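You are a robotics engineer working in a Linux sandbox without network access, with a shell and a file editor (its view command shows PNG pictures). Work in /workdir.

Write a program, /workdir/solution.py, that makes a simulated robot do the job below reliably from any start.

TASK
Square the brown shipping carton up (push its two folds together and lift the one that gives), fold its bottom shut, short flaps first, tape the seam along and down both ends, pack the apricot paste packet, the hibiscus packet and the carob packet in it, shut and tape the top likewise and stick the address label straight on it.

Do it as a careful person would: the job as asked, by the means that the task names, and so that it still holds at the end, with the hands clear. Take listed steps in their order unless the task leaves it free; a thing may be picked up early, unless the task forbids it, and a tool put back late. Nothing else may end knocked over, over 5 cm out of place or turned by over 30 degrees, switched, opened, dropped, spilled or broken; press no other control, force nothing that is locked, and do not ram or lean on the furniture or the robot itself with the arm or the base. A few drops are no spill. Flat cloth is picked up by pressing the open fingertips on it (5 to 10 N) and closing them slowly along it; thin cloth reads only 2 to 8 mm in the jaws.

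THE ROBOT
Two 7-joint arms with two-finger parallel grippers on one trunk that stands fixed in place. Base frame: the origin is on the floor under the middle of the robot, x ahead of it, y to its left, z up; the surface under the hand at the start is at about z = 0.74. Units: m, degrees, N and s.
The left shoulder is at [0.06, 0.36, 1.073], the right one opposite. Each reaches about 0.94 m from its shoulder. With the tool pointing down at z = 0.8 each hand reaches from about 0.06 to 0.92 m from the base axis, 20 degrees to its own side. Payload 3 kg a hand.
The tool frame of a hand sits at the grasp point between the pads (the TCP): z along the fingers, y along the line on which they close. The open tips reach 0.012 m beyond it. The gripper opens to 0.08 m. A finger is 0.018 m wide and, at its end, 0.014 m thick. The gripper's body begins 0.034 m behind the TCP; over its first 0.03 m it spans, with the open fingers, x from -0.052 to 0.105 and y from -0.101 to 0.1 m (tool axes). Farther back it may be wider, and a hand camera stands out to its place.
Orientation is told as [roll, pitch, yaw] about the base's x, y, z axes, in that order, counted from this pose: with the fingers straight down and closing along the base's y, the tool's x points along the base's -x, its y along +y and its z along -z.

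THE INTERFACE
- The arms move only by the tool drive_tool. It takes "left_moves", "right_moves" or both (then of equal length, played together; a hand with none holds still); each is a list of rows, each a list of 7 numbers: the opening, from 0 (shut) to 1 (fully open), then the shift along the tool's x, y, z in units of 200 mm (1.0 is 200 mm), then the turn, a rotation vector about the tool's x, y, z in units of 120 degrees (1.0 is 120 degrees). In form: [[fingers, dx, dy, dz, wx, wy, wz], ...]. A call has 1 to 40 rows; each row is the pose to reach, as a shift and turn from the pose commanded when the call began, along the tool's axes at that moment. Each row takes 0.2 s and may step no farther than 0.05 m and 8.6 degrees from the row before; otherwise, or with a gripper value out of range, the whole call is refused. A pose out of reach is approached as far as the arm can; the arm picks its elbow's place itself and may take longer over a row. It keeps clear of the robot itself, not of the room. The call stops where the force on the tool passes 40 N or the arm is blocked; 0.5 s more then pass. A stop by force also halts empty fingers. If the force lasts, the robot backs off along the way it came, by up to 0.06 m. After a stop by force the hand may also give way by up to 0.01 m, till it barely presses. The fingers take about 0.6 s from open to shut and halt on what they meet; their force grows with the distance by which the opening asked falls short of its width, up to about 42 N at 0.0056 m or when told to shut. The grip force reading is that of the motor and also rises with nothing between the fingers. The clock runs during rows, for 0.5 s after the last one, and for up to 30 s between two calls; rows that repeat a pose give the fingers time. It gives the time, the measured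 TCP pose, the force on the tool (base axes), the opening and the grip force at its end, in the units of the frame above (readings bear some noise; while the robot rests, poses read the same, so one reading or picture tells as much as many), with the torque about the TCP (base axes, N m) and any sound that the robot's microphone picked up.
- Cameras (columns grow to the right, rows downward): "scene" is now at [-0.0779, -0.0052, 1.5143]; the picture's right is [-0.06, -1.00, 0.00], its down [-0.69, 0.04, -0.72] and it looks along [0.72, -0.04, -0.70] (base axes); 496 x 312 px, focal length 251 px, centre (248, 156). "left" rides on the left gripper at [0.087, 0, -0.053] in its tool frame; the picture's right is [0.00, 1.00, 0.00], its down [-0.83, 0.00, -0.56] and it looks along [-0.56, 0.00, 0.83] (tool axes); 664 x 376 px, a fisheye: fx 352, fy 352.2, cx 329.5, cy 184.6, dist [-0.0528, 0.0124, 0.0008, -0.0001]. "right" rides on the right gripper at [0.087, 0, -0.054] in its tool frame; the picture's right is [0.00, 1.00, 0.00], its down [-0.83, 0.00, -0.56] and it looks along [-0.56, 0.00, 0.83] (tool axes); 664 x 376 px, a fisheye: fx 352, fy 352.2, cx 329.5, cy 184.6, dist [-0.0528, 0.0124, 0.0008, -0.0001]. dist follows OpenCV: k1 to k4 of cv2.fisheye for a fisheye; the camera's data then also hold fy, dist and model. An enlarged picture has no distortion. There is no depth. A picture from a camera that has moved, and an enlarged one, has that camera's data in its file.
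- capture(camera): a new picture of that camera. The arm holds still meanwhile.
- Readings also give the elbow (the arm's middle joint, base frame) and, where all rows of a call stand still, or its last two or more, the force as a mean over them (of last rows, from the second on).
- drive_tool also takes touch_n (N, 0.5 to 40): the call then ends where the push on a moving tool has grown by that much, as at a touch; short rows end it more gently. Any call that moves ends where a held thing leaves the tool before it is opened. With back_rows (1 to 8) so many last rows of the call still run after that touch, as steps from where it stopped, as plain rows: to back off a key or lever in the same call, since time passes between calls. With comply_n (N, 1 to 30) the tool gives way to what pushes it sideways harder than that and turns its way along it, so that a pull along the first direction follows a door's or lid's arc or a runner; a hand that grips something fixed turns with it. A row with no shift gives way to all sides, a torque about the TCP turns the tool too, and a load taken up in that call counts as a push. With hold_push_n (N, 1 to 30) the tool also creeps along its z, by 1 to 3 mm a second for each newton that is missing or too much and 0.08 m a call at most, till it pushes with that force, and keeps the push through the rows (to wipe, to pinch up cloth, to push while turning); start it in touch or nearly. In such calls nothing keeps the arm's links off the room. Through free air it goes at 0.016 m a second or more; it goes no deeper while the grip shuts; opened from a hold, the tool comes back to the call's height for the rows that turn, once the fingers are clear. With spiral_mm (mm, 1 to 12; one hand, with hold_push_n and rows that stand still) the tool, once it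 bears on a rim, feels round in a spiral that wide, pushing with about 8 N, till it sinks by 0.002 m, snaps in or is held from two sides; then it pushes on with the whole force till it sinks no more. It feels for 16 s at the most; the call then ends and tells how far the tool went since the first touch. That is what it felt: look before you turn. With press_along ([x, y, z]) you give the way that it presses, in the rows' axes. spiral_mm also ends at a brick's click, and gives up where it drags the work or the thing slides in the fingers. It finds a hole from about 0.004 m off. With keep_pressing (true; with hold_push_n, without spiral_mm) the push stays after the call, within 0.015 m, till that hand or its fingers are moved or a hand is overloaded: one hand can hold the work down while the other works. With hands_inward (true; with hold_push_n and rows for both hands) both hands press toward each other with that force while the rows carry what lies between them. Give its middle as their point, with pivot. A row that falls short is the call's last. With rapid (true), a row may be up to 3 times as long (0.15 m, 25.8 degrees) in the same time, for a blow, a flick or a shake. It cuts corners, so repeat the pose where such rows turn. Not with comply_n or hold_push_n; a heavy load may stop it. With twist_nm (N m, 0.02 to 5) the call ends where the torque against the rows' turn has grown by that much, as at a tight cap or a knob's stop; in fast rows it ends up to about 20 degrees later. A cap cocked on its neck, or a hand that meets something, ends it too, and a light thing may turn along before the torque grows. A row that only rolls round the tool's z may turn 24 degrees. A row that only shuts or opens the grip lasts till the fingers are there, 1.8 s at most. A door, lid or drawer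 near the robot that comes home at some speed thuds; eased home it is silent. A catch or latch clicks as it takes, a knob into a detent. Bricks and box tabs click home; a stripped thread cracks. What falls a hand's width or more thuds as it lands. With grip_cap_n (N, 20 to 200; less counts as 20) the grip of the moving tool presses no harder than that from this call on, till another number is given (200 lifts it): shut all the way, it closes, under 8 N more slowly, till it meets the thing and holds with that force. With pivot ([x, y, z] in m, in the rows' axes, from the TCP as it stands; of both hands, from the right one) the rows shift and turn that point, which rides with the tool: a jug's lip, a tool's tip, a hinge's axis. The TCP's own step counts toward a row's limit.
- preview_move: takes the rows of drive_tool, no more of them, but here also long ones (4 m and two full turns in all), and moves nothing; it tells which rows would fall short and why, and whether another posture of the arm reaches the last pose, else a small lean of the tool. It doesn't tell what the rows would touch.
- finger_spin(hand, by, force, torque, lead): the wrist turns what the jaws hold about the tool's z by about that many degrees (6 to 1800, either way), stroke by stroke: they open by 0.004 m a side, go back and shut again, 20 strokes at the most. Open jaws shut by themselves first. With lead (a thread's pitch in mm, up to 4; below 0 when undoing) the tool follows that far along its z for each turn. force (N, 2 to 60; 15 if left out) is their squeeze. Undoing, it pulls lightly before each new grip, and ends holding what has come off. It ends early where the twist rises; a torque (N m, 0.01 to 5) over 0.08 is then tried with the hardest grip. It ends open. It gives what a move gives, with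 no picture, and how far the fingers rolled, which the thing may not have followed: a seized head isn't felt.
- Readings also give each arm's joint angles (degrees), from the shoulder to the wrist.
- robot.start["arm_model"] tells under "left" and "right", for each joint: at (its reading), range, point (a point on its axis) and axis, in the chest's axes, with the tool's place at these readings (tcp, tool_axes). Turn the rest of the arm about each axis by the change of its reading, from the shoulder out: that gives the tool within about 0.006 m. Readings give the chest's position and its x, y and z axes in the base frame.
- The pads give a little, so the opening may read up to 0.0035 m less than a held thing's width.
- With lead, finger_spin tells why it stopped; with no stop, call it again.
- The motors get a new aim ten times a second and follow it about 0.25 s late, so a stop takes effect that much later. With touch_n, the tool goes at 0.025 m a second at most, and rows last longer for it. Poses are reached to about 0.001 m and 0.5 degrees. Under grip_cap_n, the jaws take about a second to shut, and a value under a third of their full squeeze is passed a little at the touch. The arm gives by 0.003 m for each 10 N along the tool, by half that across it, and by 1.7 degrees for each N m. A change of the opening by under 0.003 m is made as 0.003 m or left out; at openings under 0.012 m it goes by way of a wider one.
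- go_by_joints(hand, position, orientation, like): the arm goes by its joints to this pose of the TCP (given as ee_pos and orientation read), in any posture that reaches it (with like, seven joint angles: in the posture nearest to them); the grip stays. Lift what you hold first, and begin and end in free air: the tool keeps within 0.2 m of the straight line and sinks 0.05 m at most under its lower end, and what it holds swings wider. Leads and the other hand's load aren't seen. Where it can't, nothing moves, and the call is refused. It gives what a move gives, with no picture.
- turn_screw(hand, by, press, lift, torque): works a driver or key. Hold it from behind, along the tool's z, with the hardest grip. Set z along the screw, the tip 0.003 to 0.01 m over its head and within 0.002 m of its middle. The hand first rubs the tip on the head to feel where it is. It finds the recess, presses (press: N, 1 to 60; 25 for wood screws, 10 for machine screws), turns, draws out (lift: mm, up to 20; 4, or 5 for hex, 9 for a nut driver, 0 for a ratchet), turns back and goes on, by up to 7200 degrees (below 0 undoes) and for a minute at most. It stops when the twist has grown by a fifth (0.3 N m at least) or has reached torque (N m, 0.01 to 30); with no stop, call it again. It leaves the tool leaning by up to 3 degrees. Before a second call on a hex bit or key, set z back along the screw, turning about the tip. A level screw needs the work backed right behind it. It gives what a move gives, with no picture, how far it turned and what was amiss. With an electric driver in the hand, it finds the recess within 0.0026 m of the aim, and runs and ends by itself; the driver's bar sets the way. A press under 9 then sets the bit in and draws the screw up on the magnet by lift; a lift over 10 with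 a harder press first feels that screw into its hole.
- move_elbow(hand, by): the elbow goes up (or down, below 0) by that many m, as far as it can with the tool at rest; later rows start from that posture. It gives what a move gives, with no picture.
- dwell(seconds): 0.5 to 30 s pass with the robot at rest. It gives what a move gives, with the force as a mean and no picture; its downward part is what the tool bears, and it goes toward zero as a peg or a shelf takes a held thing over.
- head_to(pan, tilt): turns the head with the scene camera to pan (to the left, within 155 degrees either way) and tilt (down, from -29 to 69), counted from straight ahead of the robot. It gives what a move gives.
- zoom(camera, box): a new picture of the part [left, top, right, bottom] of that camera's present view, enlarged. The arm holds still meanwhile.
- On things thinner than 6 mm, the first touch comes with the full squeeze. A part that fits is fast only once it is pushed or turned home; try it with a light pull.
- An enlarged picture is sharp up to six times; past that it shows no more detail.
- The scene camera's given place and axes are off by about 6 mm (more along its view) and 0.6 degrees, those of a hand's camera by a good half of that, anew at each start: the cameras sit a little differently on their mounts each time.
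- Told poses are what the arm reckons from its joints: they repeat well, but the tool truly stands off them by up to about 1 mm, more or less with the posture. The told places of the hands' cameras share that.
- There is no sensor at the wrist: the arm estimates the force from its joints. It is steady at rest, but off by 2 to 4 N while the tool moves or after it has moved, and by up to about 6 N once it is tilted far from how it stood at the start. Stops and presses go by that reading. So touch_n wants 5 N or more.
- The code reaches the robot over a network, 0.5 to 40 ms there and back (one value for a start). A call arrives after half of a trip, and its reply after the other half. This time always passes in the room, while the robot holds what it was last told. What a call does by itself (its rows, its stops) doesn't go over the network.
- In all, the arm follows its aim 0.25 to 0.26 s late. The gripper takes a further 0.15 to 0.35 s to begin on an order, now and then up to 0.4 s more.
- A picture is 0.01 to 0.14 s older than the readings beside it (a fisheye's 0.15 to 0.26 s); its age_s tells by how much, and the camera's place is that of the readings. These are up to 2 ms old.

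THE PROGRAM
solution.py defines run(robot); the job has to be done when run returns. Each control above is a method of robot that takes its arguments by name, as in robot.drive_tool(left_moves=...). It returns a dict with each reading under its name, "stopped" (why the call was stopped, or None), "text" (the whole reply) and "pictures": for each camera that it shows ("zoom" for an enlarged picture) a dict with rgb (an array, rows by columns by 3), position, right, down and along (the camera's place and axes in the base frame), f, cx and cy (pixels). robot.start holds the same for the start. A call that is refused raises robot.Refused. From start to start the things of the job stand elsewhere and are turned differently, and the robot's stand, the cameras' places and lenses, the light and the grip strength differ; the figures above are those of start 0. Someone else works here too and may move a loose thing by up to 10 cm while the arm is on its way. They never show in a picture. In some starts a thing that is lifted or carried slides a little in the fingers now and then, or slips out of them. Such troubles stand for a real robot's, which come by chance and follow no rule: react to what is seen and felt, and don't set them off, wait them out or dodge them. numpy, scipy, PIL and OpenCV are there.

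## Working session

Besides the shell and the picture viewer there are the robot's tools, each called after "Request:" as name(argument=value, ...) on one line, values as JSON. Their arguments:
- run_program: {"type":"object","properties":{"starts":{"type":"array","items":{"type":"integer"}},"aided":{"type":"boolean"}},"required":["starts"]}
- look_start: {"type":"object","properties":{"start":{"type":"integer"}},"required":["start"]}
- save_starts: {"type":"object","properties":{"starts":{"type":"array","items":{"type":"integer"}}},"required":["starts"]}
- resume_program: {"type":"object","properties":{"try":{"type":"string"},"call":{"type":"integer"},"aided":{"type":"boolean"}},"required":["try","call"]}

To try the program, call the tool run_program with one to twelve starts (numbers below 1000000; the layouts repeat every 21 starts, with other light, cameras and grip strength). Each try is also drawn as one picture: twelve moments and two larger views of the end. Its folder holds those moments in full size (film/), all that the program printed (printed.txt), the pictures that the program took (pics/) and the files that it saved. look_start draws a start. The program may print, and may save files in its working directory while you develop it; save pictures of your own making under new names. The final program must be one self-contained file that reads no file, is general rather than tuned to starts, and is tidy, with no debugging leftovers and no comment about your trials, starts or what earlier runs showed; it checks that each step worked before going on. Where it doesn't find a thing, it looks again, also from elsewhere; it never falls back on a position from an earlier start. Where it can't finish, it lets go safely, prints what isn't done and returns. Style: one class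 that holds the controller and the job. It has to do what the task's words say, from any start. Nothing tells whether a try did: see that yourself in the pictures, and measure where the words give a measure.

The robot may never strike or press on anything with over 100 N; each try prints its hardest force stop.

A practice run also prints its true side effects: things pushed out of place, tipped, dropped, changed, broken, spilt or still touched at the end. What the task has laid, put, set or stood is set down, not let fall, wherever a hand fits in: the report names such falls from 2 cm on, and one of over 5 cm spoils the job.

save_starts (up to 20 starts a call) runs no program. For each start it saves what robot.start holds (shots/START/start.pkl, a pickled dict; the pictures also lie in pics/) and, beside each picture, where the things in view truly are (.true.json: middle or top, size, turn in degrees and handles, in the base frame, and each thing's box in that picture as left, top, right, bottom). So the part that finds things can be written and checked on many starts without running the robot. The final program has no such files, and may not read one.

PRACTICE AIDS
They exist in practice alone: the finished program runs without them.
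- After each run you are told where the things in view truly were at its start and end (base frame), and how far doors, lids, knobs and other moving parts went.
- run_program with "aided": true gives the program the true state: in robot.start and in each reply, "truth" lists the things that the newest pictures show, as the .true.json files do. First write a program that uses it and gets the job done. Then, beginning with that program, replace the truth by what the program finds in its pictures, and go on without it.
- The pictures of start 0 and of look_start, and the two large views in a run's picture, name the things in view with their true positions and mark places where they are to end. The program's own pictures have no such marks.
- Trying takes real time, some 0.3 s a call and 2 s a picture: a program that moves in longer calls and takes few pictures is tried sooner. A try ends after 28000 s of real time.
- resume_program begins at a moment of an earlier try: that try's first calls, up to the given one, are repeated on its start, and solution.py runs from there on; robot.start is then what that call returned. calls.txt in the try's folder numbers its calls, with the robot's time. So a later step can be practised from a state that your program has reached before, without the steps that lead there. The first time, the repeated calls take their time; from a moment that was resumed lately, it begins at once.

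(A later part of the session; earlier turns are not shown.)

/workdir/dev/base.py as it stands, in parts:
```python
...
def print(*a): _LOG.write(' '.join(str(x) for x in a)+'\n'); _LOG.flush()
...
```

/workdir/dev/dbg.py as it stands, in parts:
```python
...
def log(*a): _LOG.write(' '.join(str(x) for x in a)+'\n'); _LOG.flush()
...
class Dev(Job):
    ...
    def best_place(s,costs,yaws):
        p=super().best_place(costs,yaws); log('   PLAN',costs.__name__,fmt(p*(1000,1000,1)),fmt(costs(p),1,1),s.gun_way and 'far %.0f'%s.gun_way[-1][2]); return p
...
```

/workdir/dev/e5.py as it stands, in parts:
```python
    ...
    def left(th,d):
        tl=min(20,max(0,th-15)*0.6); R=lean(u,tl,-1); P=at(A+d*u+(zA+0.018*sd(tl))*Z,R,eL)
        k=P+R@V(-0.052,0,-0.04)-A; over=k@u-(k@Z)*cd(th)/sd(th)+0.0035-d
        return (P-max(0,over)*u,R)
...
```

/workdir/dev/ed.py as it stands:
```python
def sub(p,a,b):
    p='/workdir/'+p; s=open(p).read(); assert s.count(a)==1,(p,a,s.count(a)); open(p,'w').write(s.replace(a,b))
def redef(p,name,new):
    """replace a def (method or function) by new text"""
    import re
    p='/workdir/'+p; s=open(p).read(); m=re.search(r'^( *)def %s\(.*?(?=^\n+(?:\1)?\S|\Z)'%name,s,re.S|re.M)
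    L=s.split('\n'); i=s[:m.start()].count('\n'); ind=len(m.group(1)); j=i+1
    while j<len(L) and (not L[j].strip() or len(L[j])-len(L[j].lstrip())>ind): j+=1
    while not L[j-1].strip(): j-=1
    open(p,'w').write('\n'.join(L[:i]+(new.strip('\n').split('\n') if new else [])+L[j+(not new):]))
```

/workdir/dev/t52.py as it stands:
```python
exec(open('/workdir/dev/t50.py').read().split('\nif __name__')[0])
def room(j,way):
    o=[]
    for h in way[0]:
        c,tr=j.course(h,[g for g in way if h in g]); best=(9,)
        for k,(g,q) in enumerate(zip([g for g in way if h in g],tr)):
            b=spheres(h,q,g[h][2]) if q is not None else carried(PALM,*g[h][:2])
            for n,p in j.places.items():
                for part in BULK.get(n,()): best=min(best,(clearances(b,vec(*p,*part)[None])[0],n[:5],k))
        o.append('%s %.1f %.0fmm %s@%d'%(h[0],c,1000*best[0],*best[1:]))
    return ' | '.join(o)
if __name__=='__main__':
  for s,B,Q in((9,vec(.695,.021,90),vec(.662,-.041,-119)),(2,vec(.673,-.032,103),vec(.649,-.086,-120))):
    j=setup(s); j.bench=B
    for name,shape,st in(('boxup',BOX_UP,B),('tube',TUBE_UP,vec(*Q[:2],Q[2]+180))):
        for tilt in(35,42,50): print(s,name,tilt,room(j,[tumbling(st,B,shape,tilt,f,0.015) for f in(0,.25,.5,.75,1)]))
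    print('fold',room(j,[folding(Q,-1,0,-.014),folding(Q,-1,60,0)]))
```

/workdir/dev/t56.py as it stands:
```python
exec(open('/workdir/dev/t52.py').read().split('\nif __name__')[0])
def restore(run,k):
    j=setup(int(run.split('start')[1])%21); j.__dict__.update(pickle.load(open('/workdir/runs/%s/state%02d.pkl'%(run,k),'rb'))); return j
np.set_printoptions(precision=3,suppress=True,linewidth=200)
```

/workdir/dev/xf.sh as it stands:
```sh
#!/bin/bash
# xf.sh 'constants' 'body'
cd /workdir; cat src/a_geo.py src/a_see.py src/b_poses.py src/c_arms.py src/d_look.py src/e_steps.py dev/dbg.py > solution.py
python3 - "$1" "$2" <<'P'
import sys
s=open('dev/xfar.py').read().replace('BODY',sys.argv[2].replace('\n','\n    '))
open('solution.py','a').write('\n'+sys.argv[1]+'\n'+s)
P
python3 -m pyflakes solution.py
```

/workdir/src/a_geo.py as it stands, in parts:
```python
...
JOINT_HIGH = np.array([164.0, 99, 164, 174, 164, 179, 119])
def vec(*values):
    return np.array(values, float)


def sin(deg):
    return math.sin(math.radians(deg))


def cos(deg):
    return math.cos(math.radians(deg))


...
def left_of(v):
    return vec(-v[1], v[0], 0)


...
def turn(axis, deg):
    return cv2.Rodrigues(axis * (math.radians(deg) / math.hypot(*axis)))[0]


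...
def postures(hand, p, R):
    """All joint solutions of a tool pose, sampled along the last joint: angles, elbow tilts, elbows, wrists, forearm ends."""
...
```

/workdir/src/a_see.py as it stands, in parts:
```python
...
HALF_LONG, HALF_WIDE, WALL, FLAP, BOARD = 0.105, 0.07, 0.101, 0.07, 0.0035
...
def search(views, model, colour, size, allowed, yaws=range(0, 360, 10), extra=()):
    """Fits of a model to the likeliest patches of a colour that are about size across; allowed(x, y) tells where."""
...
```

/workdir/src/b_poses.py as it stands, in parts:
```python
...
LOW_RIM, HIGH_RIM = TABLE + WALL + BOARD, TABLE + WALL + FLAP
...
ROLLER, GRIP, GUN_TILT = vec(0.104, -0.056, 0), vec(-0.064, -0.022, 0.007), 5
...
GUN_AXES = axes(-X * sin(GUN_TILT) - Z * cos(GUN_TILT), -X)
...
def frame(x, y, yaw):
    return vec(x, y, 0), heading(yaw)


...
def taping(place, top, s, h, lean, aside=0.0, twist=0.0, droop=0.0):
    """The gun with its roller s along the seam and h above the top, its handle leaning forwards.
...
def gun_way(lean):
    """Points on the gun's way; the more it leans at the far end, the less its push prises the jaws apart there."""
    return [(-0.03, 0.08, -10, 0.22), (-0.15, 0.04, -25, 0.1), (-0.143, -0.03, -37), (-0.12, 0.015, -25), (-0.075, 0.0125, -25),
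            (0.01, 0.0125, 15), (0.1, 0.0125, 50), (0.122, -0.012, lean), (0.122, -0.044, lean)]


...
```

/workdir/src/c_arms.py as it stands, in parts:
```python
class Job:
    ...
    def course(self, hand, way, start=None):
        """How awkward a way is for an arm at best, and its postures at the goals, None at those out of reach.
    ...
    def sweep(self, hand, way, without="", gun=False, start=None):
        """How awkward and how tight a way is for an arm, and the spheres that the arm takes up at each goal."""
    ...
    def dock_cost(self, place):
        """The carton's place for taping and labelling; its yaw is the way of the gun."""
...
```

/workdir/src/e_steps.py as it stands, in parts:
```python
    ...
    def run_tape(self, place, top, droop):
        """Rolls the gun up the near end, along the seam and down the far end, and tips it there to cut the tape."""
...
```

```bash
cd /workdir; cat > dev/t87.py <<'E'
exec(open('/workdir/dev/t56.py').read())
import time
for run in sys.argv[2:]:
    j=restore(run,3)
    for far in eval(sys.argv[1]):
        j.gun_way=gun_way(far)
        t=time.time(); p=j.best_place(j.dock_cost,(35,20,50,5)); tr=j.course('left',[taping(p,HIGH_RIM,*x) for x in j.gun_way])[1]
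        print(run,far,'%.3f %.3f %3d'%tuple(p),' '.join('%4.1f'%x for x in j.dock_cost(p)),'= %.1f'%sum(j.dock_cost(p)),*[None if tr[k] is None else np.round(tr[k]).astype(int) for k in (2,7)],'%.0fs'%(time.time()-t),flush=True)
E
(OMP_NUM_THREADS=1 python3 dev/t87.py "(70,)" 092_start12 092_start15 092_start2 092_start5 092_start1 > tmp/p1.txt 2>&1 &); (OMP_NUM_THREADS=1 python3 dev/t87.py "(70,)" 092_start9 092_start10 092_start18 092_start0 092_start14 > tmp/p2.txt 2>&1 &)
dev/xf.sh 'PLACE,TOP,DROOP,LEAN,KW=(0.69019,-0.01105,24.626),HIGH_RIM+BOARD,0.5,58,{}' 'LEAN=68; off+=0.004*t; j.move(gun(end,-0.012,LEAN,roll=-20),step=0.003,swing=3,exact=False); off-=0.012*t; go(end,-0.012,LEAN,roll=-20)
for k in range(12):
    off-=0.0015*t; go(end,-0.012,LEAN,roll=-20)
    if j.reading("left","opening")>width+0.0002: break
for k in range(8):
    off-=0.0005*t; go(end,-0.012-0.004*k,LEAN,roll=-20)' 2>/dev/null
```

```text
(no output)
```

Request:
resume_program(try="092_start12", call=182, aided=true)

```text
start 12: the program crashed; ended at 400 s after 0 calls; force stops 0; side effects: parcel back bottom is still touched; parcel front bottom is still touched; parcel gun is still touched; picture: runs/094_start12/film.png
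truly, at the start (base frame, m): brown shipping carton middle [0.715, -0.007, 0.742], turned -110.0 degrees; apricot paste packet middle [0.677, 0.433, 0.759], turned 6.0 degrees; brown shipping carton inside top [0.673, 0.008, 0.813], turned -110.0 degrees; hibiscus packet middle [0.686, 0.349, 0.764], turned 6.0 degrees; carob packet middle [0.695, 0.264, 0.762], turned 6.0 degrees; address label middle [0.648, -0.343, 0.815], turned -91.0 degrees; brown shipping carton back wall middle [0.667, -0.139, 0.751], turned to 178.0 degrees (shut 90.0, open 0.0); brown shipping carton back bottom flap middle [0.586, -0.109, 0.751], turned to 0.0 degrees (shut 90.0, open 0.0); brown shipping carton right bottom flap middle [0.578, -0.143, 0.744], turned to -0.0 degrees (shut 90.0, open 0.0); brown shipping carton back top flap middle [0.748, -0.168, 0.751], turned to 0.0 degrees (shut 90.0, open 0.0); packet tray middle [0.686, 0.349, 0.746], turned -84.0 degrees; label feeder middle [0.674, -0.344, 0.777], turned -91.0 degrees; brown shipping carton front bottom flap middle [0.634, 0.022, 0.742], turned to 0.0 degrees (shut 90.0, open 0.0); brown shipping carton left wall middle [0.727, 0.026, 0.748], turned to 2.0 degrees (shut 90.0, open 0.0); brown shipping carton front top flap middle [0.796, -0.037, 0.742], turned to 0.0 degrees (shut 90.0, open 0.0); brown shipping carton left bottom flap middle [0.65, 0.054, 0.748], turned to 0.0 degrees (shut 90.0, open 0.0)
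truly, at the end (base frame, m): brown shipping carton middle [0.655, 0.053, 0.861], turned -154.0 degrees; apricot paste packet middle [0.677, 0.433, 0.759], turned 6.0 degrees; brown shipping carton inside top [0.686, -0.011, 0.906], turned -154.0 degrees; hibiscus packet middle [0.686, 0.349, 0.764], turned 6.0 degrees; carob packet middle [0.695, 0.264, 0.762], turned 6.0 degrees; address label middle [0.648, -0.343, 0.815], turned -91.0 degrees; brown shipping carton right bottom flap middle [0.621, -0.044, 0.908], turned to 90.0 degrees (shut 90.0, open 0.0); red tape gun middle [0.843, 0.057, 1.053], turned -156.0 degrees; brown shipping carton back bottom flap middle [0.699, -0.045, 0.912], turned to 90.3 degrees (shut 90.0, open 0.0); brown shipping carton front bottom flap middle [0.671, 0.021, 0.912], turned to 90.3 degrees (shut 90.0, open 0.0); brown shipping carton right wall middle [0.589, -0.059, 0.861], turned to 88.6 degrees (shut 90.0, open 0.0); brown shipping carton back wall middle [0.715, -0.077, 0.861], turned to 91.4 degrees (shut 90.0, open 0.0); brown shipping carton left bottom flap middle [0.749, 0.02, 0.908], turned to 90.0 degrees (shut 90.0, open 0.0); brown shipping carton right top flap middle [0.589, -0.059, 0.779], turned to -0.0 degrees (shut 90.0, open 0.0); brown shipping carton left wall middle [0.781, 0.035, 0.861], turned to 88.6 degrees (shut 90.0, open 0.0); brown shipping carton front top flap middle [0.655, 0.053, 0.775], turned to 1.1 degrees (shut 90.0, open 0.0)
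truly, parts that move: brown shipping carton back wall turns from 90 (shut) to 0 (open) degrees: 178 at the start, 91.4 to 178 on the way, 91.4 at the end; brown shipping carton back bottom flap turns from 90 (shut) to 0 (open) degrees: 0 at the start, 0 to 90.3 on the way, 90.3 at the end; brown shipping carton right bottom flap turns from 90 (shut) to 0 (open) degrees: -0 at the start, -0 to 90 on the way, 90 at the end; brown shipping carton back top flap turns from 90 (shut) to 0 (open) degrees: 0 at the start, 0 to 0 on the way, 0 at the end; brown shipping carton front bottom flap turns from 90 (shut) to 0 (open) degrees: 0 at the start, 0 to 90.3 on the way, 90.3 at the end; brown shipping carton left wall turns from 90 (shut) to 0 (open) degrees: 2 at the start, 2 to 88.6 on the way, 88.6 at the end; brown shipping carton front top flap turns from 90 (shut) to 0 (open) degrees: 0 at the start, 0 to 1.1 on the way, 1.1 at the end; brown shipping carton left bottom flap turns from 90 (shut) to 0 (open) degrees: 0 at the start, 0 to 90 on the way, 90 at the end
Traceback (most recent call last):
  File "solution.py", line 1695, in run
    j.move(gun(0.104,radius,50),gun(end-0.005,radius+0.002,50),gun(end+0.009,0.004,50),gun(end+0.009,-0.012,LEAN,**KW),step=0.003,exact=False)
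                                                                                                            ^^^^
UnboundLocalError: cannot access local variable 'LEAN' where it is not associated with a value
```

```bash
cd /workdir; grep "   X" runs/094_start12/log.txt; cat tmp/p1.txt tmp/p2.txt
```

```text
092_start12 70 0.667 -0.038  27  0.0  1.8  0.1  2.1  0.1  0.6  1.0 = 5.7 [ 22  17  29 135 162  63 -36] [ -1  61  20  61 103  47 117] 14s
092_start15 70 0.684 0.032  30  0.1 26.6  0.1  2.1  0.1  0.5  0.7 = 30.2 [ 35  11  10 141 161  67 -30] [ -8  59  22  64 101  50 117] 29s
092_start9 70 0.682 0.022  30  0.2 26.6  0.1  2.1  0.1  0.5  0.8 = 30.4 [ 37  12   9 140 161  67 -30] [ -6  59  21  64 102  50 117] 29s
```

```bash
cd /workdir; dev/xf.sh 'PLACE,TOP,DROOP,LEAN,KW=(0.69019,-0.01105,24.626),HIGH_RIM+BOARD,0.5,58,{}' 'L=68; off+=0.004*t; j.move(gun(end,-0.012,L,roll=-20),step=0.003,swing=3,exact=False); off-=0.012*t; go(end,-0.012,L,roll=-20)
for k in range(12):
    off-=0.0015*t; go(end,-0.012,L,roll=-20)
    if j.reading("left","opening")>width+0.0002: break
for k in range(8):
    off-=0.0005*t; go(end,-0.012-0.004*k,L,roll=-20)' 2>/dev/null
```

```text
(no output)
```

Request:
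resume_program(try="092_start12", call=182, aided=true)

```text
start 12: the program ran to its end; ended at 429 s after 17 calls; force stops 0; side effects: parcel back bottom is still touched; parcel front bottom is still touched; parcel gun is still touched; picture: runs/095_start12/film.png
truly, at the start (base frame, m): brown shipping carton middle [0.715, -0.007, 0.742], turned -110.0 degrees; apricot paste packet middle [0.677, 0.433, 0.759], turned 6.0 degrees; brown shipping carton inside top [0.673, 0.008, 0.813], turned -110.0 degrees; hibiscus packet middle [0.686, 0.349, 0.764], turned 6.0 degrees; carob packet middle [0.695, 0.264, 0.762], turned 6.0 degrees; address label middle [0.648, -0.343, 0.815], turned -91.0 degrees; brown shipping carton back wall middle [0.667, -0.139, 0.751], turned to 178.0 degrees (shut 90.0, open 0.0); brown shipping carton back bottom flap middle [0.586, -0.109, 0.751], turned to 0.0 degrees (shut 90.0, open 0.0); brown shipping carton right bottom flap middle [0.578, -0.143, 0.744], turned to -0.0 degrees (shut 90.0, open 0.0); brown shipping carton back top flap middle [0.748, -0.168, 0.751], turned to 0.0 degrees (shut 90.0, open 0.0); packet tray middle [0.686, 0.349, 0.746], turned -84.0 degrees; label feeder middle [0.674, -0.344, 0.777], turned -91.0 degrees; brown shipping carton front bottom flap middle [0.634, 0.022, 0.742], turned to 0.0 degrees (shut 90.0, open 0.0); brown shipping carton left wall middle [0.727, 0.026, 0.748], turned to 2.0 degrees (shut 90.0, open 0.0); brown shipping carton front top flap middle [0.796, -0.037, 0.742], turned to 0.0 degrees (shut 90.0, open 0.0); brown shipping carton left bottom flap middle [0.65, 0.054, 0.748], turned to 0.0 degrees (shut 90.0, open 0.0)
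truly, at the end (base frame, m): brown shipping carton middle [0.655, 0.053, 0.861], turned -154.0 degrees; apricot paste packet middle [0.677, 0.433, 0.759], turned 6.0 degrees; brown shipping carton inside top [0.687, -0.011, 0.906], turned -154.0 degrees; hibiscus packet middle [0.686, 0.349, 0.764], turned 6.0 degrees; carob packet middle [0.695, 0.264, 0.762], turned 6.0 degrees; address label middle [0.648, -0.343, 0.815], turned -91.0 degrees; brown shipping carton right bottom flap middle [0.622, -0.044, 0.908], turned to 90.0 degrees (shut 90.0, open 0.0); red tape gun middle [0.877, 0.109, 0.961], turned -146.0 degrees; brown shipping carton back bottom flap middle [0.7, -0.045, 0.912], turned to 90.3 degrees (shut 90.0, open 0.0); brown shipping carton front bottom flap middle [0.671, 0.021, 0.912], turned to 90.3 degrees (shut 90.0, open 0.0); brown shipping carton right wall middle [0.589, -0.059, 0.861], turned to 88.6 degrees (shut 90.0, open 0.0); brown shipping carton back wall middle [0.716, -0.077, 0.861], turned to 91.4 degrees (shut 90.0, open 0.0); brown shipping carton left bottom flap middle [0.749, 0.02, 0.908], turned to 90.0 degrees (shut 90.0, open 0.0); brown shipping carton right top flap middle [0.589, -0.059, 0.779], turned to -0.0 degrees (shut 90.0, open 0.0); brown shipping carton left wall middle [0.782, 0.035, 0.861], turned to 88.6 degrees (shut 90.0, open 0.0); brown shipping carton front top flap middle [0.656, 0.053, 0.775], turned to 1.0 degrees (shut 90.0, open 0.0)
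truly, parts that move: brown shipping carton back wall turns from 90 (shut) to 0 (open) degrees: 178 at the start, 91.4 to 178 on the way, 91.4 at the end; brown shipping carton back bottom flap turns from 90 (shut) to 0 (open) degrees: 0 at the start, 0 to 90.3 on the way, 90.3 at the end; brown shipping carton right bottom flap turns from 90 (shut) to 0 (open) degrees: -0 at the start, -0 to 90 on the way, 90 at the end; brown shipping carton back top flap turns from 90 (shut) to 0 (open) degrees: 0 at the start, 0 to 0 on the way, 0 at the end; brown shipping carton front bottom flap turns from 90 (shut) to 0 (open) degrees: 0 at the start, 0 to 90.3 on the way, 90.3 at the end; brown shipping carton left wall turns from 90 (shut) to 0 (open) degrees: 2 at the start, 2 to 88.6 on the way, 88.6 at the end; brown shipping carton front top flap turns from 90 (shut) to 0 (open) degrees: 0 at the start, 0 to 1.1 on the way, 1 at the end; brown shipping carton left bottom flap turns from 90 (shut) to 0 (open) degrees: 0 at the start, 0 to 90 on the way, 90 at the end
```

```bash
cd /workdir; grep "   X" runs/095_start12/log.txt; cat tmp/p1.txt tmp/p2.txt
```

```text
   X [121 -12] (68,) {'roll': -20} off 1.0 Tn 0.14 Tz 0.52 o21.9 q7 114 
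   X [121 -12] (68,) {'roll': -20} off -0.5 Tn -0.02 Tz 0.53 o21.9 q7 114 
   X [121 -12] (68,) {'roll': -20} off -2.0 Tn 0.02 Tz 0.57 o21.9 q7 113 
   X [121 -12] (68,) {'roll': -20} off -3.5 Tn -0.02 Tz 0.43 o21.9 q7 113 
   X [121 -12] (68,) {'roll': -20} off -5.0 Tn -0.13 Tz 0.40 o21.9 q7 113 
   X [121 -12] (68,) {'roll': -20} off -6.5 Tn -0.34 Tz 0.46 o21.9 q7 112 
   X [121 -12] (68,) {'roll': -20} off -8.0 Tn -0.38 Tz 0.56 o22.1 q7 111 heard: rip
   X [121 -12] (68,) {'roll': -20} off -8.5 Tn -0.37 Tz 0.59 o22.1 q7 111 
   X [121 -16] (68,) {'roll': -20} off -9.0 Tn -0.36 Tz 0.64 o22.4 q7 111 
   X [121 -20] (68,) {'roll': -20} off -9.5 Tn -0.39 Tz 0.56 o22.4 q7 111 
   X [121 -24] (68,) {'roll': -20} off -10.0 Tn -0.35 Tz 0.66 o22.7 q7 110 
   X [121 -28] (68,) {'roll': -20} off -10.5 Tn -0.32 Tz 0.56 o22.7 q7 110 
   X [121 -32] (68,) {'roll': -20} off -11.0 Tn -0.39 Tz 0.49 o22.7 q7 110 heard: rip
   X [121 -36] (68,) {'roll': -20} off -11.5 Tn -0.35 Tz 0.61 o22.7 q7 110 
   X [121 -40] (68,) {'roll': -20} off -12.0 Tn -0.25 Tz 0.54 o22.7 q7 110 
092_start12 70 0.667 -0.038  27  0.0  1.8  0.1  2.1  0.1  0.6  1.0 = 5.7 [ 22  17  29 135 162  63 -36] [ -1  61  20  61 103  47 117] 14s
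092_start15 70 0.684 0.032  30  0.1 26.6  0.1  2.1  0.1  0.5  0.7 = 30.2 [ 35  11  10 141 161  67 -30] [ -8  59  22  64 101  50 117] 29s
092_start2 70 0.681 -0.049  29  0.5  2.2  0.1  2.4  0.3  0.7  1.8 = 8.0 [ 12  23  39 129 163  59 -42] [  0  63  22  58 103  44 117] 17s
092_start5 70 0.697 0.007  32  8.0 26.4  0.3  2.2  1.0  2.2  0.8 = 40.9 [ 30  16  17 135 163  64 -33] [ -6  62  24  60 101  46 117] 29s
092_start1 70 0.504 0.385  16  8.3 13.5  0.9 33.1  0.8  0.5  0.9 = 57.9 [-117  -42   74  174   61  137  -42] [ -77   96   85   91   -1   54 -207] 22s
092_start9 70 0.682 0.022  30  0.2 26.6  0.1  2.1  0.1  0.5  0.8 = 30.4 [ 37  12   9 140 161  67 -30] [ -6  59  21  64 102  50 117] 29s
092_start10 70 0.675 -0.131  30  1.2  5.2  0.1 38.3  0.1  0.4  2.0 = 47.3 [ -2  53  64 114 164  48 -72] [ -6  79  61  50  69  23 117] 31s
092_start18 70 0.682 0.038  30  0.2 26.7  0.1  2.0  0.1  0.5  0.6 = 30.3 [ 34  10  10 142 161  67 -30] [ -5  57  15  66 106  53 117] 27s
092_start0 70 0.685 0.039  30  0.1 26.6  0.1  2.2  0.1  0.5  0.6 = 30.3 [ 32  11  12 142 160  67 -30] [-10  60  25  64  98  49 117] 26s
092_start14 70 0.683 -0.010  30  0.2  1.8  0.1  2.0  0.3  0.7  1.0 = 6.2 [ 19  17  29 135 162  63 -36] [ -2  60  17  62 106  49 117] 29s
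```

```bash
cd /workdir; python3 - <<'E'
exec(open('dev/ed.py').read())
redef('src/b_poses.py','taping','''def taping(place, top, s, h, lean, aside=0.0, cant=0.0, twist=0.0, droop=0.0):
    """The gun with its roller s along the seam and h above the top, its handle leaning forwards and canted to the left.
    The hand leans more by twist and makes up for the gun's droop in the jaws."""
    centre, t = frame(*place)
    a, b = -Z * cos(lean) - t * sin(lean), -t * cos(lean) + Z * sin(lean)
    R = turn(t, -cant) @ np.column_stack([a, b, np.cross(a, b)])
    return {"left": (centre + s * t + aside * left_of(t) + (top + h) * Z + R @ (GRIP - ROLLER), R @ turn(Z, twist) @ turn(Y, -droop) @ GUN_AXES, 0.0)}
''')
E
dev/mk.sh 0 99 3; cat > dev/t91.py <<'E'
exec(open('/workdir/dev/t56.py').read())
import re
for run in sys.argv[2:]:
  for k,top in ((7,HIGH_RIM+BOARD),(16,LOW_RIM)):
    try: j=restore(run,k)
    except FileNotFoundError: continue
    L=open('/workdir/runs/%s/log.txt'%run).read().split('STEP %d '%k)[1]
    q=vec(*map(float,re.search(r'q\[([^]]*)\]',[l for l in L.split('tape.run_tape.steady')[0].split('\n') if 'press_top' in l][-1]).group(1).split()))
    out=[]
    for lean,cant in ((52,0),(56,0),(60,0),(60,8),(64,8),(64,14),(68,14),(68,20)):
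        way=[taping(j.box,top,0.1,0.0125,50),taping(j.box,top,0.13,-0.012,lean,0,cant),taping(j.box,top,0.115,-0.044,lean,0,cant)]
        s,tr=j.course('left',way,q); c,balls=j.sweep('left',way,gun=True,start=q)
        out.append('%d/%d %4.1f+%4.1f q%s'%(lean,cant,s,c-s,'---' if tr[1] is None else '%3.0f'%tr[1][6]))
    print(run[4:],k,' | '.join(out))
E
python3 dev/t91.py x 092_start{12,15,14,0,2,5,9,10,18,1,4,16} | sed 's/start//'
```

```text
12 7 52/0  1.2+ 0.0 q111 | 56/0  2.2+ 0.0 q117 | 60/0 57.1+ 0.0 q--- | 60/8  1.5+ 0.0 q114 | 64/8  2.5+ 1.1 q117 | 64/14  2.2+ 0.4 q117 | 68/14 58.5+14.4 q--- | 68/20  3.7+ 6.7 q117
15 7 52/0  0.7+ 0.0 q108 | 56/0  1.5+ 0.0 q114 | 60/0  2.3+ 0.0 q117 | 60/8  1.1+ 0.0 q111 | 64/8  2.2+ 0.0 q117 | 64/14  1.6+ 0.0 q114 | 68/14  3.2+ 0.0 q117 | 68/20  2.8+ 0.0 q117
15 16 52/0  0.5+ 0.0 q105 | 56/0  1.5+ 0.0 q111 | 60/0  3.9+ 0.0 q117 | 60/8  2.0+ 0.7 q111 | 64/8  5.6+13.2 q117 | 64/14  5.1+24.2 q114 | 68/14 59.9+42.7 q--- | 68/20 60.4+72.9 q---
14 7 52/0  1.3+ 0.0 q111 | 56/0  2.2+ 0.0 q117 | 60/0 57.1+ 0.0 q--- | 60/8  1.5+ 0.0 q114 | 64/8  2.4+ 0.0 q117 | 64/14  2.2+ 0.0 q117 | 68/14 58.4+ 0.0 q--- | 68/20  3.5+ 0.0 q117
14 16 52/0  0.4+ 0.0 q102 | 56/0  0.8+ 0.0 q108 | 60/0  2.0+ 0.0 q114 | 60/8  0.9+ 0.0 q108 | 64/8  2.8+ 0.0 q114 | 64/14  2.4+ 7.2 q111 | 68/14 59.5+21.7 q--- | 68/20 60.2+58.1 q---
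0 7 52/0  0.7+ 0.0 q108 | 56/0  1.5+ 0.0 q114 | 60/0 57.0+ 0.0 q--- | 60/8  1.1+ 0.0 q111 | 64/8  2.4+ 0.0 q117 | 64/14  1.9+ 0.0 q111 | 68/14 58.3+ 0.0 q--- | 68/20  3.3+ 0.0 q117
0 16 52/0  0.3+ 0.0 q102 | 56/0  0.8+ 0.0 q108 | 60/0  2.2+ 0.0 q114 | 60/8  1.0+ 0.7 q108 | 64/8  2.9+13.1 q114 | 64/14  2.5+24.2 q111 | 68/14 59.5+42.7 q--- | 68/20 60.2+72.1 q---
2 7 52/0  1.2+ 0.0 q111 | 56/0  2.7+ 0.0 q117 | 60/0 58.4+ 0.0 q--- | 60/8  2.8+ 0.0 q117 | 64/8 58.9+ 0.0 q--- | 64/14  5.6+ 0.0 q117 | 68/14 59.6+ 0.2 q--- | 68/20 60.3+ 0.0 q---
2 16 52/0  1.3+ 0.0 q105 | 56/0  4.9+ 0.0 q114 | 60/0 59.0+ 0.0 q--- | 60/8  4.4+ 0.0 q114 | 64/8 59.9+ 0.2 q--- | 64/14 60.3+30.8 q--- | 68/14 60.7+46.9 q--- | 68/20 61.3+92.0 q---
5 7 52/0  1.3+ 0.0 q111 | 56/0  3.0+ 0.0 q117 | 60/0 58.5+ 0.0 q--- | 60/8  3.1+ 0.0 q117 | 64/8 59.1+ 0.0 q--- | 64/14 59.1+ 0.0 q--- | 68/14 59.8+ 0.0 q--- | 68/20 60.1+ 0.0 q---
5 16 52/0  2.9+ 0.0 q111 | 56/0 59.3+ 0.0 q--- | 60/0 59.8+ 0.0 q--- | 60/8 60.3+ 0.7 q--- | 64/8 60.7+13.2 q--- | 64/14 61.0+24.2 q--- | 68/14 61.9+42.7 q--- | 68/20 62.4+81.8 q---
9 7 52/0  0.7+ 0.0 q108 | 56/0  1.5+ 0.0 q114 | 60/0  2.5+ 0.0 q117 | 60/8  1.1+ 0.0 q111 | 64/8  2.3+ 0.0 q117 | 64/14  1.7+ 0.0 q111 | 68/14  4.0+ 0.0 q117 | 68/20  3.8+ 0.0 q114
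9 16 52/0  0.6+ 0.0 q105 | 56/0  2.0+ 0.0 q111 | 60/0 58.4+ 0.0 q--- | 60/8  2.8+ 0.3 q111 | 64/8 59.3+ 7.1 q--- | 64/14  7.5+17.1 q117 | 68/14 60.2+25.3 q--- | 68/20 60.8+47.5 q---
10 7 52/0  0.7+ 0.0 q108 | 56/0  1.4+ 0.0 q114 | 60/0 57.1+ 0.0 q--- | 60/8  1.2+ 0.0 q111 | 64/8  2.5+ 0.0 q117 | 64/14  1.7+ 0.0 q114 | 68/14 58.4+ 0.0 q--- | 68/20  3.6+ 0.0 q117
10 16 52/0  2.2+ 0.0 q105 | 56/0  3.3+ 0.0 q111 | 60/0 58.7+ 0.0 q--- | 60/8  5.0+ 0.7 q111 | 64/8 59.7+13.2 q--- | 64/14 11.7+24.2 q117 | 68/14 60.4+42.7 q--- | 68/20 61.0+70.1 q---
18 7 52/0  0.7+ 0.0 q105 | 56/0  1.1+ 0.0 q111 | 60/0  2.0+ 0.0 q117 | 60/8  1.1+ 0.0 q111 | 64/8  2.2+ 0.0 q114 | 64/14  1.3+ 0.0 q111 | 68/14  2.8+ 0.0 q117 | 68/20  2.5+ 0.0 q114
18 16 52/0  0.5+ 0.0 q105 | 56/0  1.2+ 0.0 q111 | 60/0  2.8+ 0.0 q117 | 60/8  1.4+ 0.0 q111 | 64/8  3.6+ 0.0 q117 | 64/14  3.1+ 0.3 q114 | 68/14 59.8+ 9.0 q--- | 68/20 60.6+42.4 q---
1 7 52/0  2.5+ 0.6 q117 | 56/0 58.3+ 6.1 q--- | 60/0 59.0+14.1 q--- | 60/8 59.4+24.3 q--- | 64/8 60.2+32.1 q--- | 64/14 60.6+36.8 q--- | 68/14 61.3+47.8 q--- | 68/20 61.8+92.1 q---
1 16 52/0  1.2+ 0.9 q111 | 56/0  2.3+ 8.3 q117 | 60/0 59.5+16.4 q--- | 60/8 60.2+68.3 q--- | 64/8 61.0+92.3 q--- | 64/14 61.6+135.4 q--- | 68/14 62.4+151.2 q--- | 68/20 63.1+178.7 q---
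4 7 52/0  2.3+ 0.6 q117 | 56/0 58.7+ 6.3 q--- | 60/0 59.3+14.3 q--- | 60/8 59.8+24.7 q--- | 64/8 60.6+32.4 q--- | 64/14 61.0+37.2 q--- | 68/14 61.7+48.1 q--- | 68/20 62.2+92.4 q---
4 16 52/0  2.0+ 0.5 q114 | 56/0 59.6+ 4.8 q--- | 60/0 60.3+12.4 q--- | 60/8 61.0+63.1 q--- | 64/8 61.9+86.8 q--- | 64/14 62.5+126.0 q--- | 68/14 63.3+140.6 q--- | 68/20 63.9+171.2 q---
16 7 52/0 59.1+ 4.8 q--- | 56/0 59.8+12.9 q--- | 60/0 60.6+21.2 q--- | 60/8 61.1+32.9 q--- | 64/8 61.9+40.8 q--- | 64/14 62.3+46.1 q--- | 68/14 63.0+56.9 q--- | 68/20 63.5+101.3 q---
16 16 52/0  2.1+ 0.5 q114 | 56/0 59.7+ 4.8 q--- | 60/0 60.4+12.5 q--- | 60/8 61.1+63.1 q--- | 64/8 62.0+86.8 q--- | 64/14 62.6+126.0 q--- | 68/14 63.4+140.6 q--- | 68/20 64.1+171.3 q---
```

View /workdir/runs/095_start12/film.png

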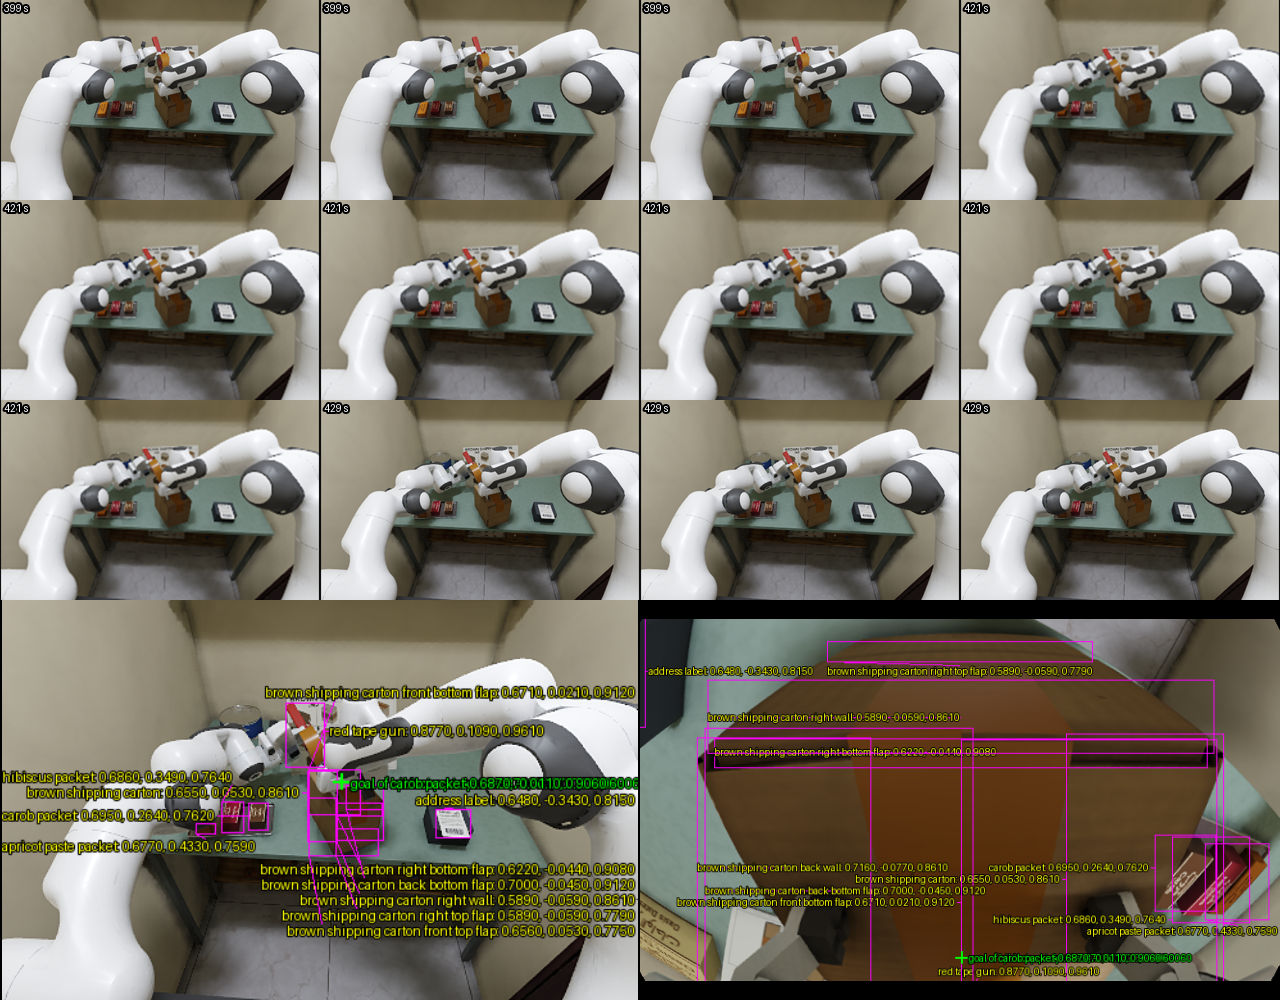

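```bash
cd /workdir; for s in $(seq 0 25) 37 41; do f=$(ls -d runs/*_start$s 2>/dev/null | tac | while read d; do grep -l "HELD red" $d/log.txt 2>/dev/null; done | head -1); [ -n "$f" ] && echo -n "$s:$(grep -o "HELD red t[^g]*g[0-9]*" $f | sed 's/.*g//' | sort -n | awk '{a[NR]=$1}END{print a[int((NR+1)/2)]}') "; done; echo; cat > dev/t90.py <<'E'
exec(open('/workdir/dev/t56.py').read())
JOINT_HIGH[6]=150; JOINT_HIGH[4]=179
for place in (vec(0.69,-0.014,25),vec(0.69,-0.014,35)):
  for top in (HIGH_RIM,LOW_RIM):
   for pt in ((-0.143,-0.03,-37,0,0),(-0.143,-0.03,-37,0,-12),(-0.143,-0.03,-37,0,12),(-0.12,0.015,-25),(-0.12,0.015,-15),(0.122,-0.012,66),(0.122,-0.044,66)):
    p,R,_=taping(place,top,*pt)['left']
    q,tl,el,*_=postures('left',p,R)
    k=[i for i in np.argsort(q[:,2]) if abs(q[i,0])<90 and -12<q[i,2]<35 and q[i,4]>0]
    print(place[2],'%.2f'%top,pt, ' | '.join('q3 %.0f q5 %.0f q6 %.0f q7 %.0f'%tuple(q[i,[2,4,5,6]]) for i in k[::max(1,len(k)//2)]))
E
python3 dev/t90.py x
```

```text
0:42 1:26 2:27 3:31 4:25 5:37 6:35 7:38 8:24 9:42 10:33 11:43 12:22 13:26 14:22 15:22 16:26 17:43 18:27 19:37 20:31 22:35 25:35 
25.0 0.91 (-0.143, -0.03, -37, 0, 0) q3 -10 q5 156 q6 68 q7 -24 | q3 8 q5 155 q6 67 q7 -27 | q3 24 q5 154 q6 65 q7 -30
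25.0 0.91 (-0.143, -0.03, -37, 0, -12) q3 2 q5 153 q6 48 q7 -21 | q3 17 q5 153 q6 46 q7 -24 | q3 30 q5 153 q6 45 q7 -27
25.0 0.91 (-0.143, -0.03, -37, 0, 12) q3 -11 q5 158 q6 89 q7 -27 | q3 16 q5 153 q6 86 q7 -33
25.0 0.91 (-0.12, 0.015, -25) q3 -7 q5 150 q6 60 q7 -6 | q3 28 q5 149 q6 58 q7 -9
25.0 0.91 (-0.12, 0.015, -15) q3 -3 q5 147 q6 59 q7 6 | q3 34 q5 146 q6 57 q7 3
25.0 0.91 (0.122, -0.012, 66) q3 13 q5 100 q6 52 q7 123
25.0 0.91 (0.122, -0.044, 66) q3 -2 q5 113 q6 58 q7 123
25.0 0.84 (-0.143, -0.03, -37, 0, 0) q3 -7 q5 157 q6 76 q7 -27 | q3 13 q5 154 q6 73 q7 -33 | q3 31 q5 150 q6 69 q7 -39
25.0 0.84 (-0.143, -0.03, -37, 0, -12) q3 -2 q5 155 q6 56 q7 -24 | q3 17 q5 154 q6 53 q7 -30 | q3 33 q5 153 q6 50 q7 -36
25.0 0.84 (-0.143, -0.03, -37, 0, 12) q3 -7 q5 158 q6 97 q7 -30 | q3 17 q5 149 q6 92 q7 -39
25.0 0.84 (-0.12, 0.015, -25) q3 -11 q5 152 q6 69 q7 -9 | q3 21 q5 149 q6 65 q7 -15
25.0 0.84 (-0.12, 0.015, -15) q3 -11 q5 150 q6 68 q7 3 | q3 7 q5 148 q6 66 q7 0 | q3 23 q5 147 q6 64 q7 -3
25.0 0.84 (0.122, -0.012, 66) q3 -8 q5 119 q6 60 q7 123
25.0 0.84 (0.122, -0.044, 66) q3 5 q5 106 q6 55 q7 123
35.0 0.91 (-0.143, -0.03, -37, 0, 0) q3 -10 q5 173 q6 62 q7 -30 | q3 13 q5 170 q6 62 q7 -36 | q3 32 q5 169 q6 60 q7 -42
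35.0 0.91 (-0.143, -0.03, -37, 0, -12) q3 -9 q5 170 q6 42 q7 -27 | q3 18 q5 170 q6 41 q7 -36
35.0 0.91 (-0.143, -0.03, -37, 0, 12) q3 -5 q5 173 q6 83 q7 -33 | q3 16 q5 169 q6 82 q7 -39 | q3 33 q5 165 q6 80 q7 -45
35.0 0.91 (-0.12, 0.015, -25) q3 -5 q5 166 q6 55 q7 -15 | q3 14 q5 165 q6 54 q7 -18 | q3 30 q5 165 q6 53 q7 -21
35.0 0.91 (-0.12, 0.015, -15) q3 -6 q5 164 q6 53 q7 -3 | q3 15 q5 163 q6 52 q7 -6 | q3 32 q5 163 q6 51 q7 -9
35.0 0.91 (0.122, -0.012, 66) q3 -3 q5 125 q6 55 q7 111 | q3 10 q5 118 q6 49 q7 108 | q3 28 q5 107 q6 42 q7 105
35.0 0.91 (0.122, -0.044, 66) q3 -11 q5 131 q6 59 q7 111 | q3 15 q5 115 q6 49 q7 105
35.0 0.84 (-0.143, -0.03, -37, 0, 0) q3 -10 q5 174 q6 70 q7 -30 | q3 14 q5 169 q6 69 q7 -39 | q3 34 q5 165 q6 67 q7 -48
35.0 0.84 (-0.143, -0.03, -37, 0, -12) q3 -11 q5 172 q6 50 q7 -27 | q3 18 q5 170 q6 48 q7 -39
35.0 0.84 (-0.143, -0.03, -37, 0, 12) q3 -6 q5 174 q6 91 q7 -33 | q3 15 q5 166 q6 89 q7 -42 | q3 33 q5 159 q6 86 q7 -51
35.0 0.84 (-0.12, 0.015, -25) q3 -11 q5 168 q6 63 q7 -15 | q3 12 q5 166 q6 62 q7 -21 | q3 32 q5 163 q6 60 q7 -27
35.0 0.84 (-0.12, 0.015, -15) q3 -1 q5 165 q6 61 q7 -6 | q3 23 q5 163 q6 59 q7 -12
35.0 0.84 (0.122, -0.012, 66) q3 -6 q5 129 q6 58 q7 108 | q3 6 q5 121 q6 53 q7 105 | q3 21 q5 112 q6 47 q7 102
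35.0 0.84 (0.122, -0.044, 66) q3 -11 q5 133 q6 61 q7 108 | q3 14 q5 116 q6 51 q7 102
```

```bash
cd /workdir; sed -i 's/(35,20,50,5)/(28,10)/' dev/t87.py; (OMP_NUM_THREADS=1 python3 dev/t87.py "(66,63)" 092_start12 092_start15 092_start2 092_start5 > tmp/p1.txt 2>&1 &); OMP_NUM_THREADS=1 python3 dev/t87.py "(66,63)" 092_start9 092_start10 092_start18 092_start0 > tmp/p2.txt 2>&1; sleep 5; cat tmp/p1.txt tmp/p2.txt
```

```text
092_start12 66 0.673 0.002  26  0.0  1.4  0.1  1.9  0.1  0.4  0.6 = 4.5 [ 47  11  -1 142 158  68 -27] [  4  58   7  62 109  56 117] 37s
092_start12 63 0.682 -0.005  26  0.0  1.1  0.1  1.5  0.1  0.4  0.4 = 3.6 [ 14  14  32 139 156  64 -33] [  1  59  13  61 106  53 114] 38s
092_start15 66 0.671 -0.080  26  0.8  2.3  0.1  2.2  0.1  0.5  0.9 = 7.0 [ 22  22  32 128 163  59 -39] [ 13  61   3  56 116  51 117] 34s
092_start15 63 0.686 0.000  27  0.1  1.6  0.1  1.5  0.1  0.4  0.4 = 4.2 [ 14  15  32 139 156  64 -33] [  0  60  14  60 105  52 114] 40s
092_start2 66 0.678 -0.031  27  0.7  1.7  0.1  1.9  0.2  0.4  1.5 = 6.5 [ 26  16  23 135 160  64 -33] [  6  60   8  59 110  53 117] 35s
092_start2 63 0.686 -0.016  27  0.2  1.2  0.1  1.5  0.1  0.4  1.5 = 5.1 [  9  18  38 136 157  62 -36] [  3  60  12  59 106  52 114] 39s
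092_start5 66 0.701 0.031  29  5.7  9.8  0.2  2.1  0.2  1.5  0.5 = 20.1 [ 26  13  18 139 157  66 -30] [ -7  62  22  58  97  49 117] 24s
092_start5 63 0.703 0.024  28  4.8  2.5  0.1  1.8  0.1  0.7  0.4 = 10.6 [ 20  13  23 139 155  66 -30] [  2  61   8  56 107  55 117] 26s
092_start9 66 0.675 -0.056  26  0.5  3.1  0.1  2.0  0.1  0.5  0.8 = 7.1 [ 21  19  30 132 160  61 -36] [  6  62  12  56 107  49 117] 33s
092_start9 63 0.688 -0.005  27  0.0  1.6  0.1  1.5  0.1  0.4  0.5 = 4.2 [ 17  15  29 137 157  64 -33] [  1  60  13  60 106  52 114] 35s
092_start10 66 0.674 -0.094  27  1.2  2.9  0.1  2.5  0.1  0.6  1.1 = 8.4 [ 14  27  41 124 163  57 -45] [  1  66  29  54  97  39 114] 26s
092_start10 63 0.678 -0.035  26  0.6  1.9  0.1  1.6  0.1  0.5  1.1 = 5.8 [ 12  18  37 135 157  62 -36] [  2  61  17  58 103  49 114] 32s
092_start18 66 0.684 0.004  28  0.1  1.4  0.1  1.9  0.1  0.5  0.7 = 4.7 [ 32  13  14 139 159  66 -30] [  4  59   6  61 111  55 117] 40s
092_start18 63 0.686 0.003  27  0.1  1.1  0.1  1.5  0.1  0.4  0.6 = 3.9 [ 13  14  33 139 156  64 -33] [  1  59  13  61 105  53 114] 35s
092_start0 66 0.671 -0.082  26  0.8  2.3  0.1  2.2  0.1  0.5  1.0 = 7.0 [ 22  22  32 128 163  59 -39] [ 13  62   3  56 116  50 117] 42s
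092_start0 63 0.686 0.002  27  0.1  1.6  0.1  1.5  0.1  0.4  0.4 = 4.1 [ 13  14  32 139 156  64 -33] [  1  59  13  61 105  53 114] 37s
```

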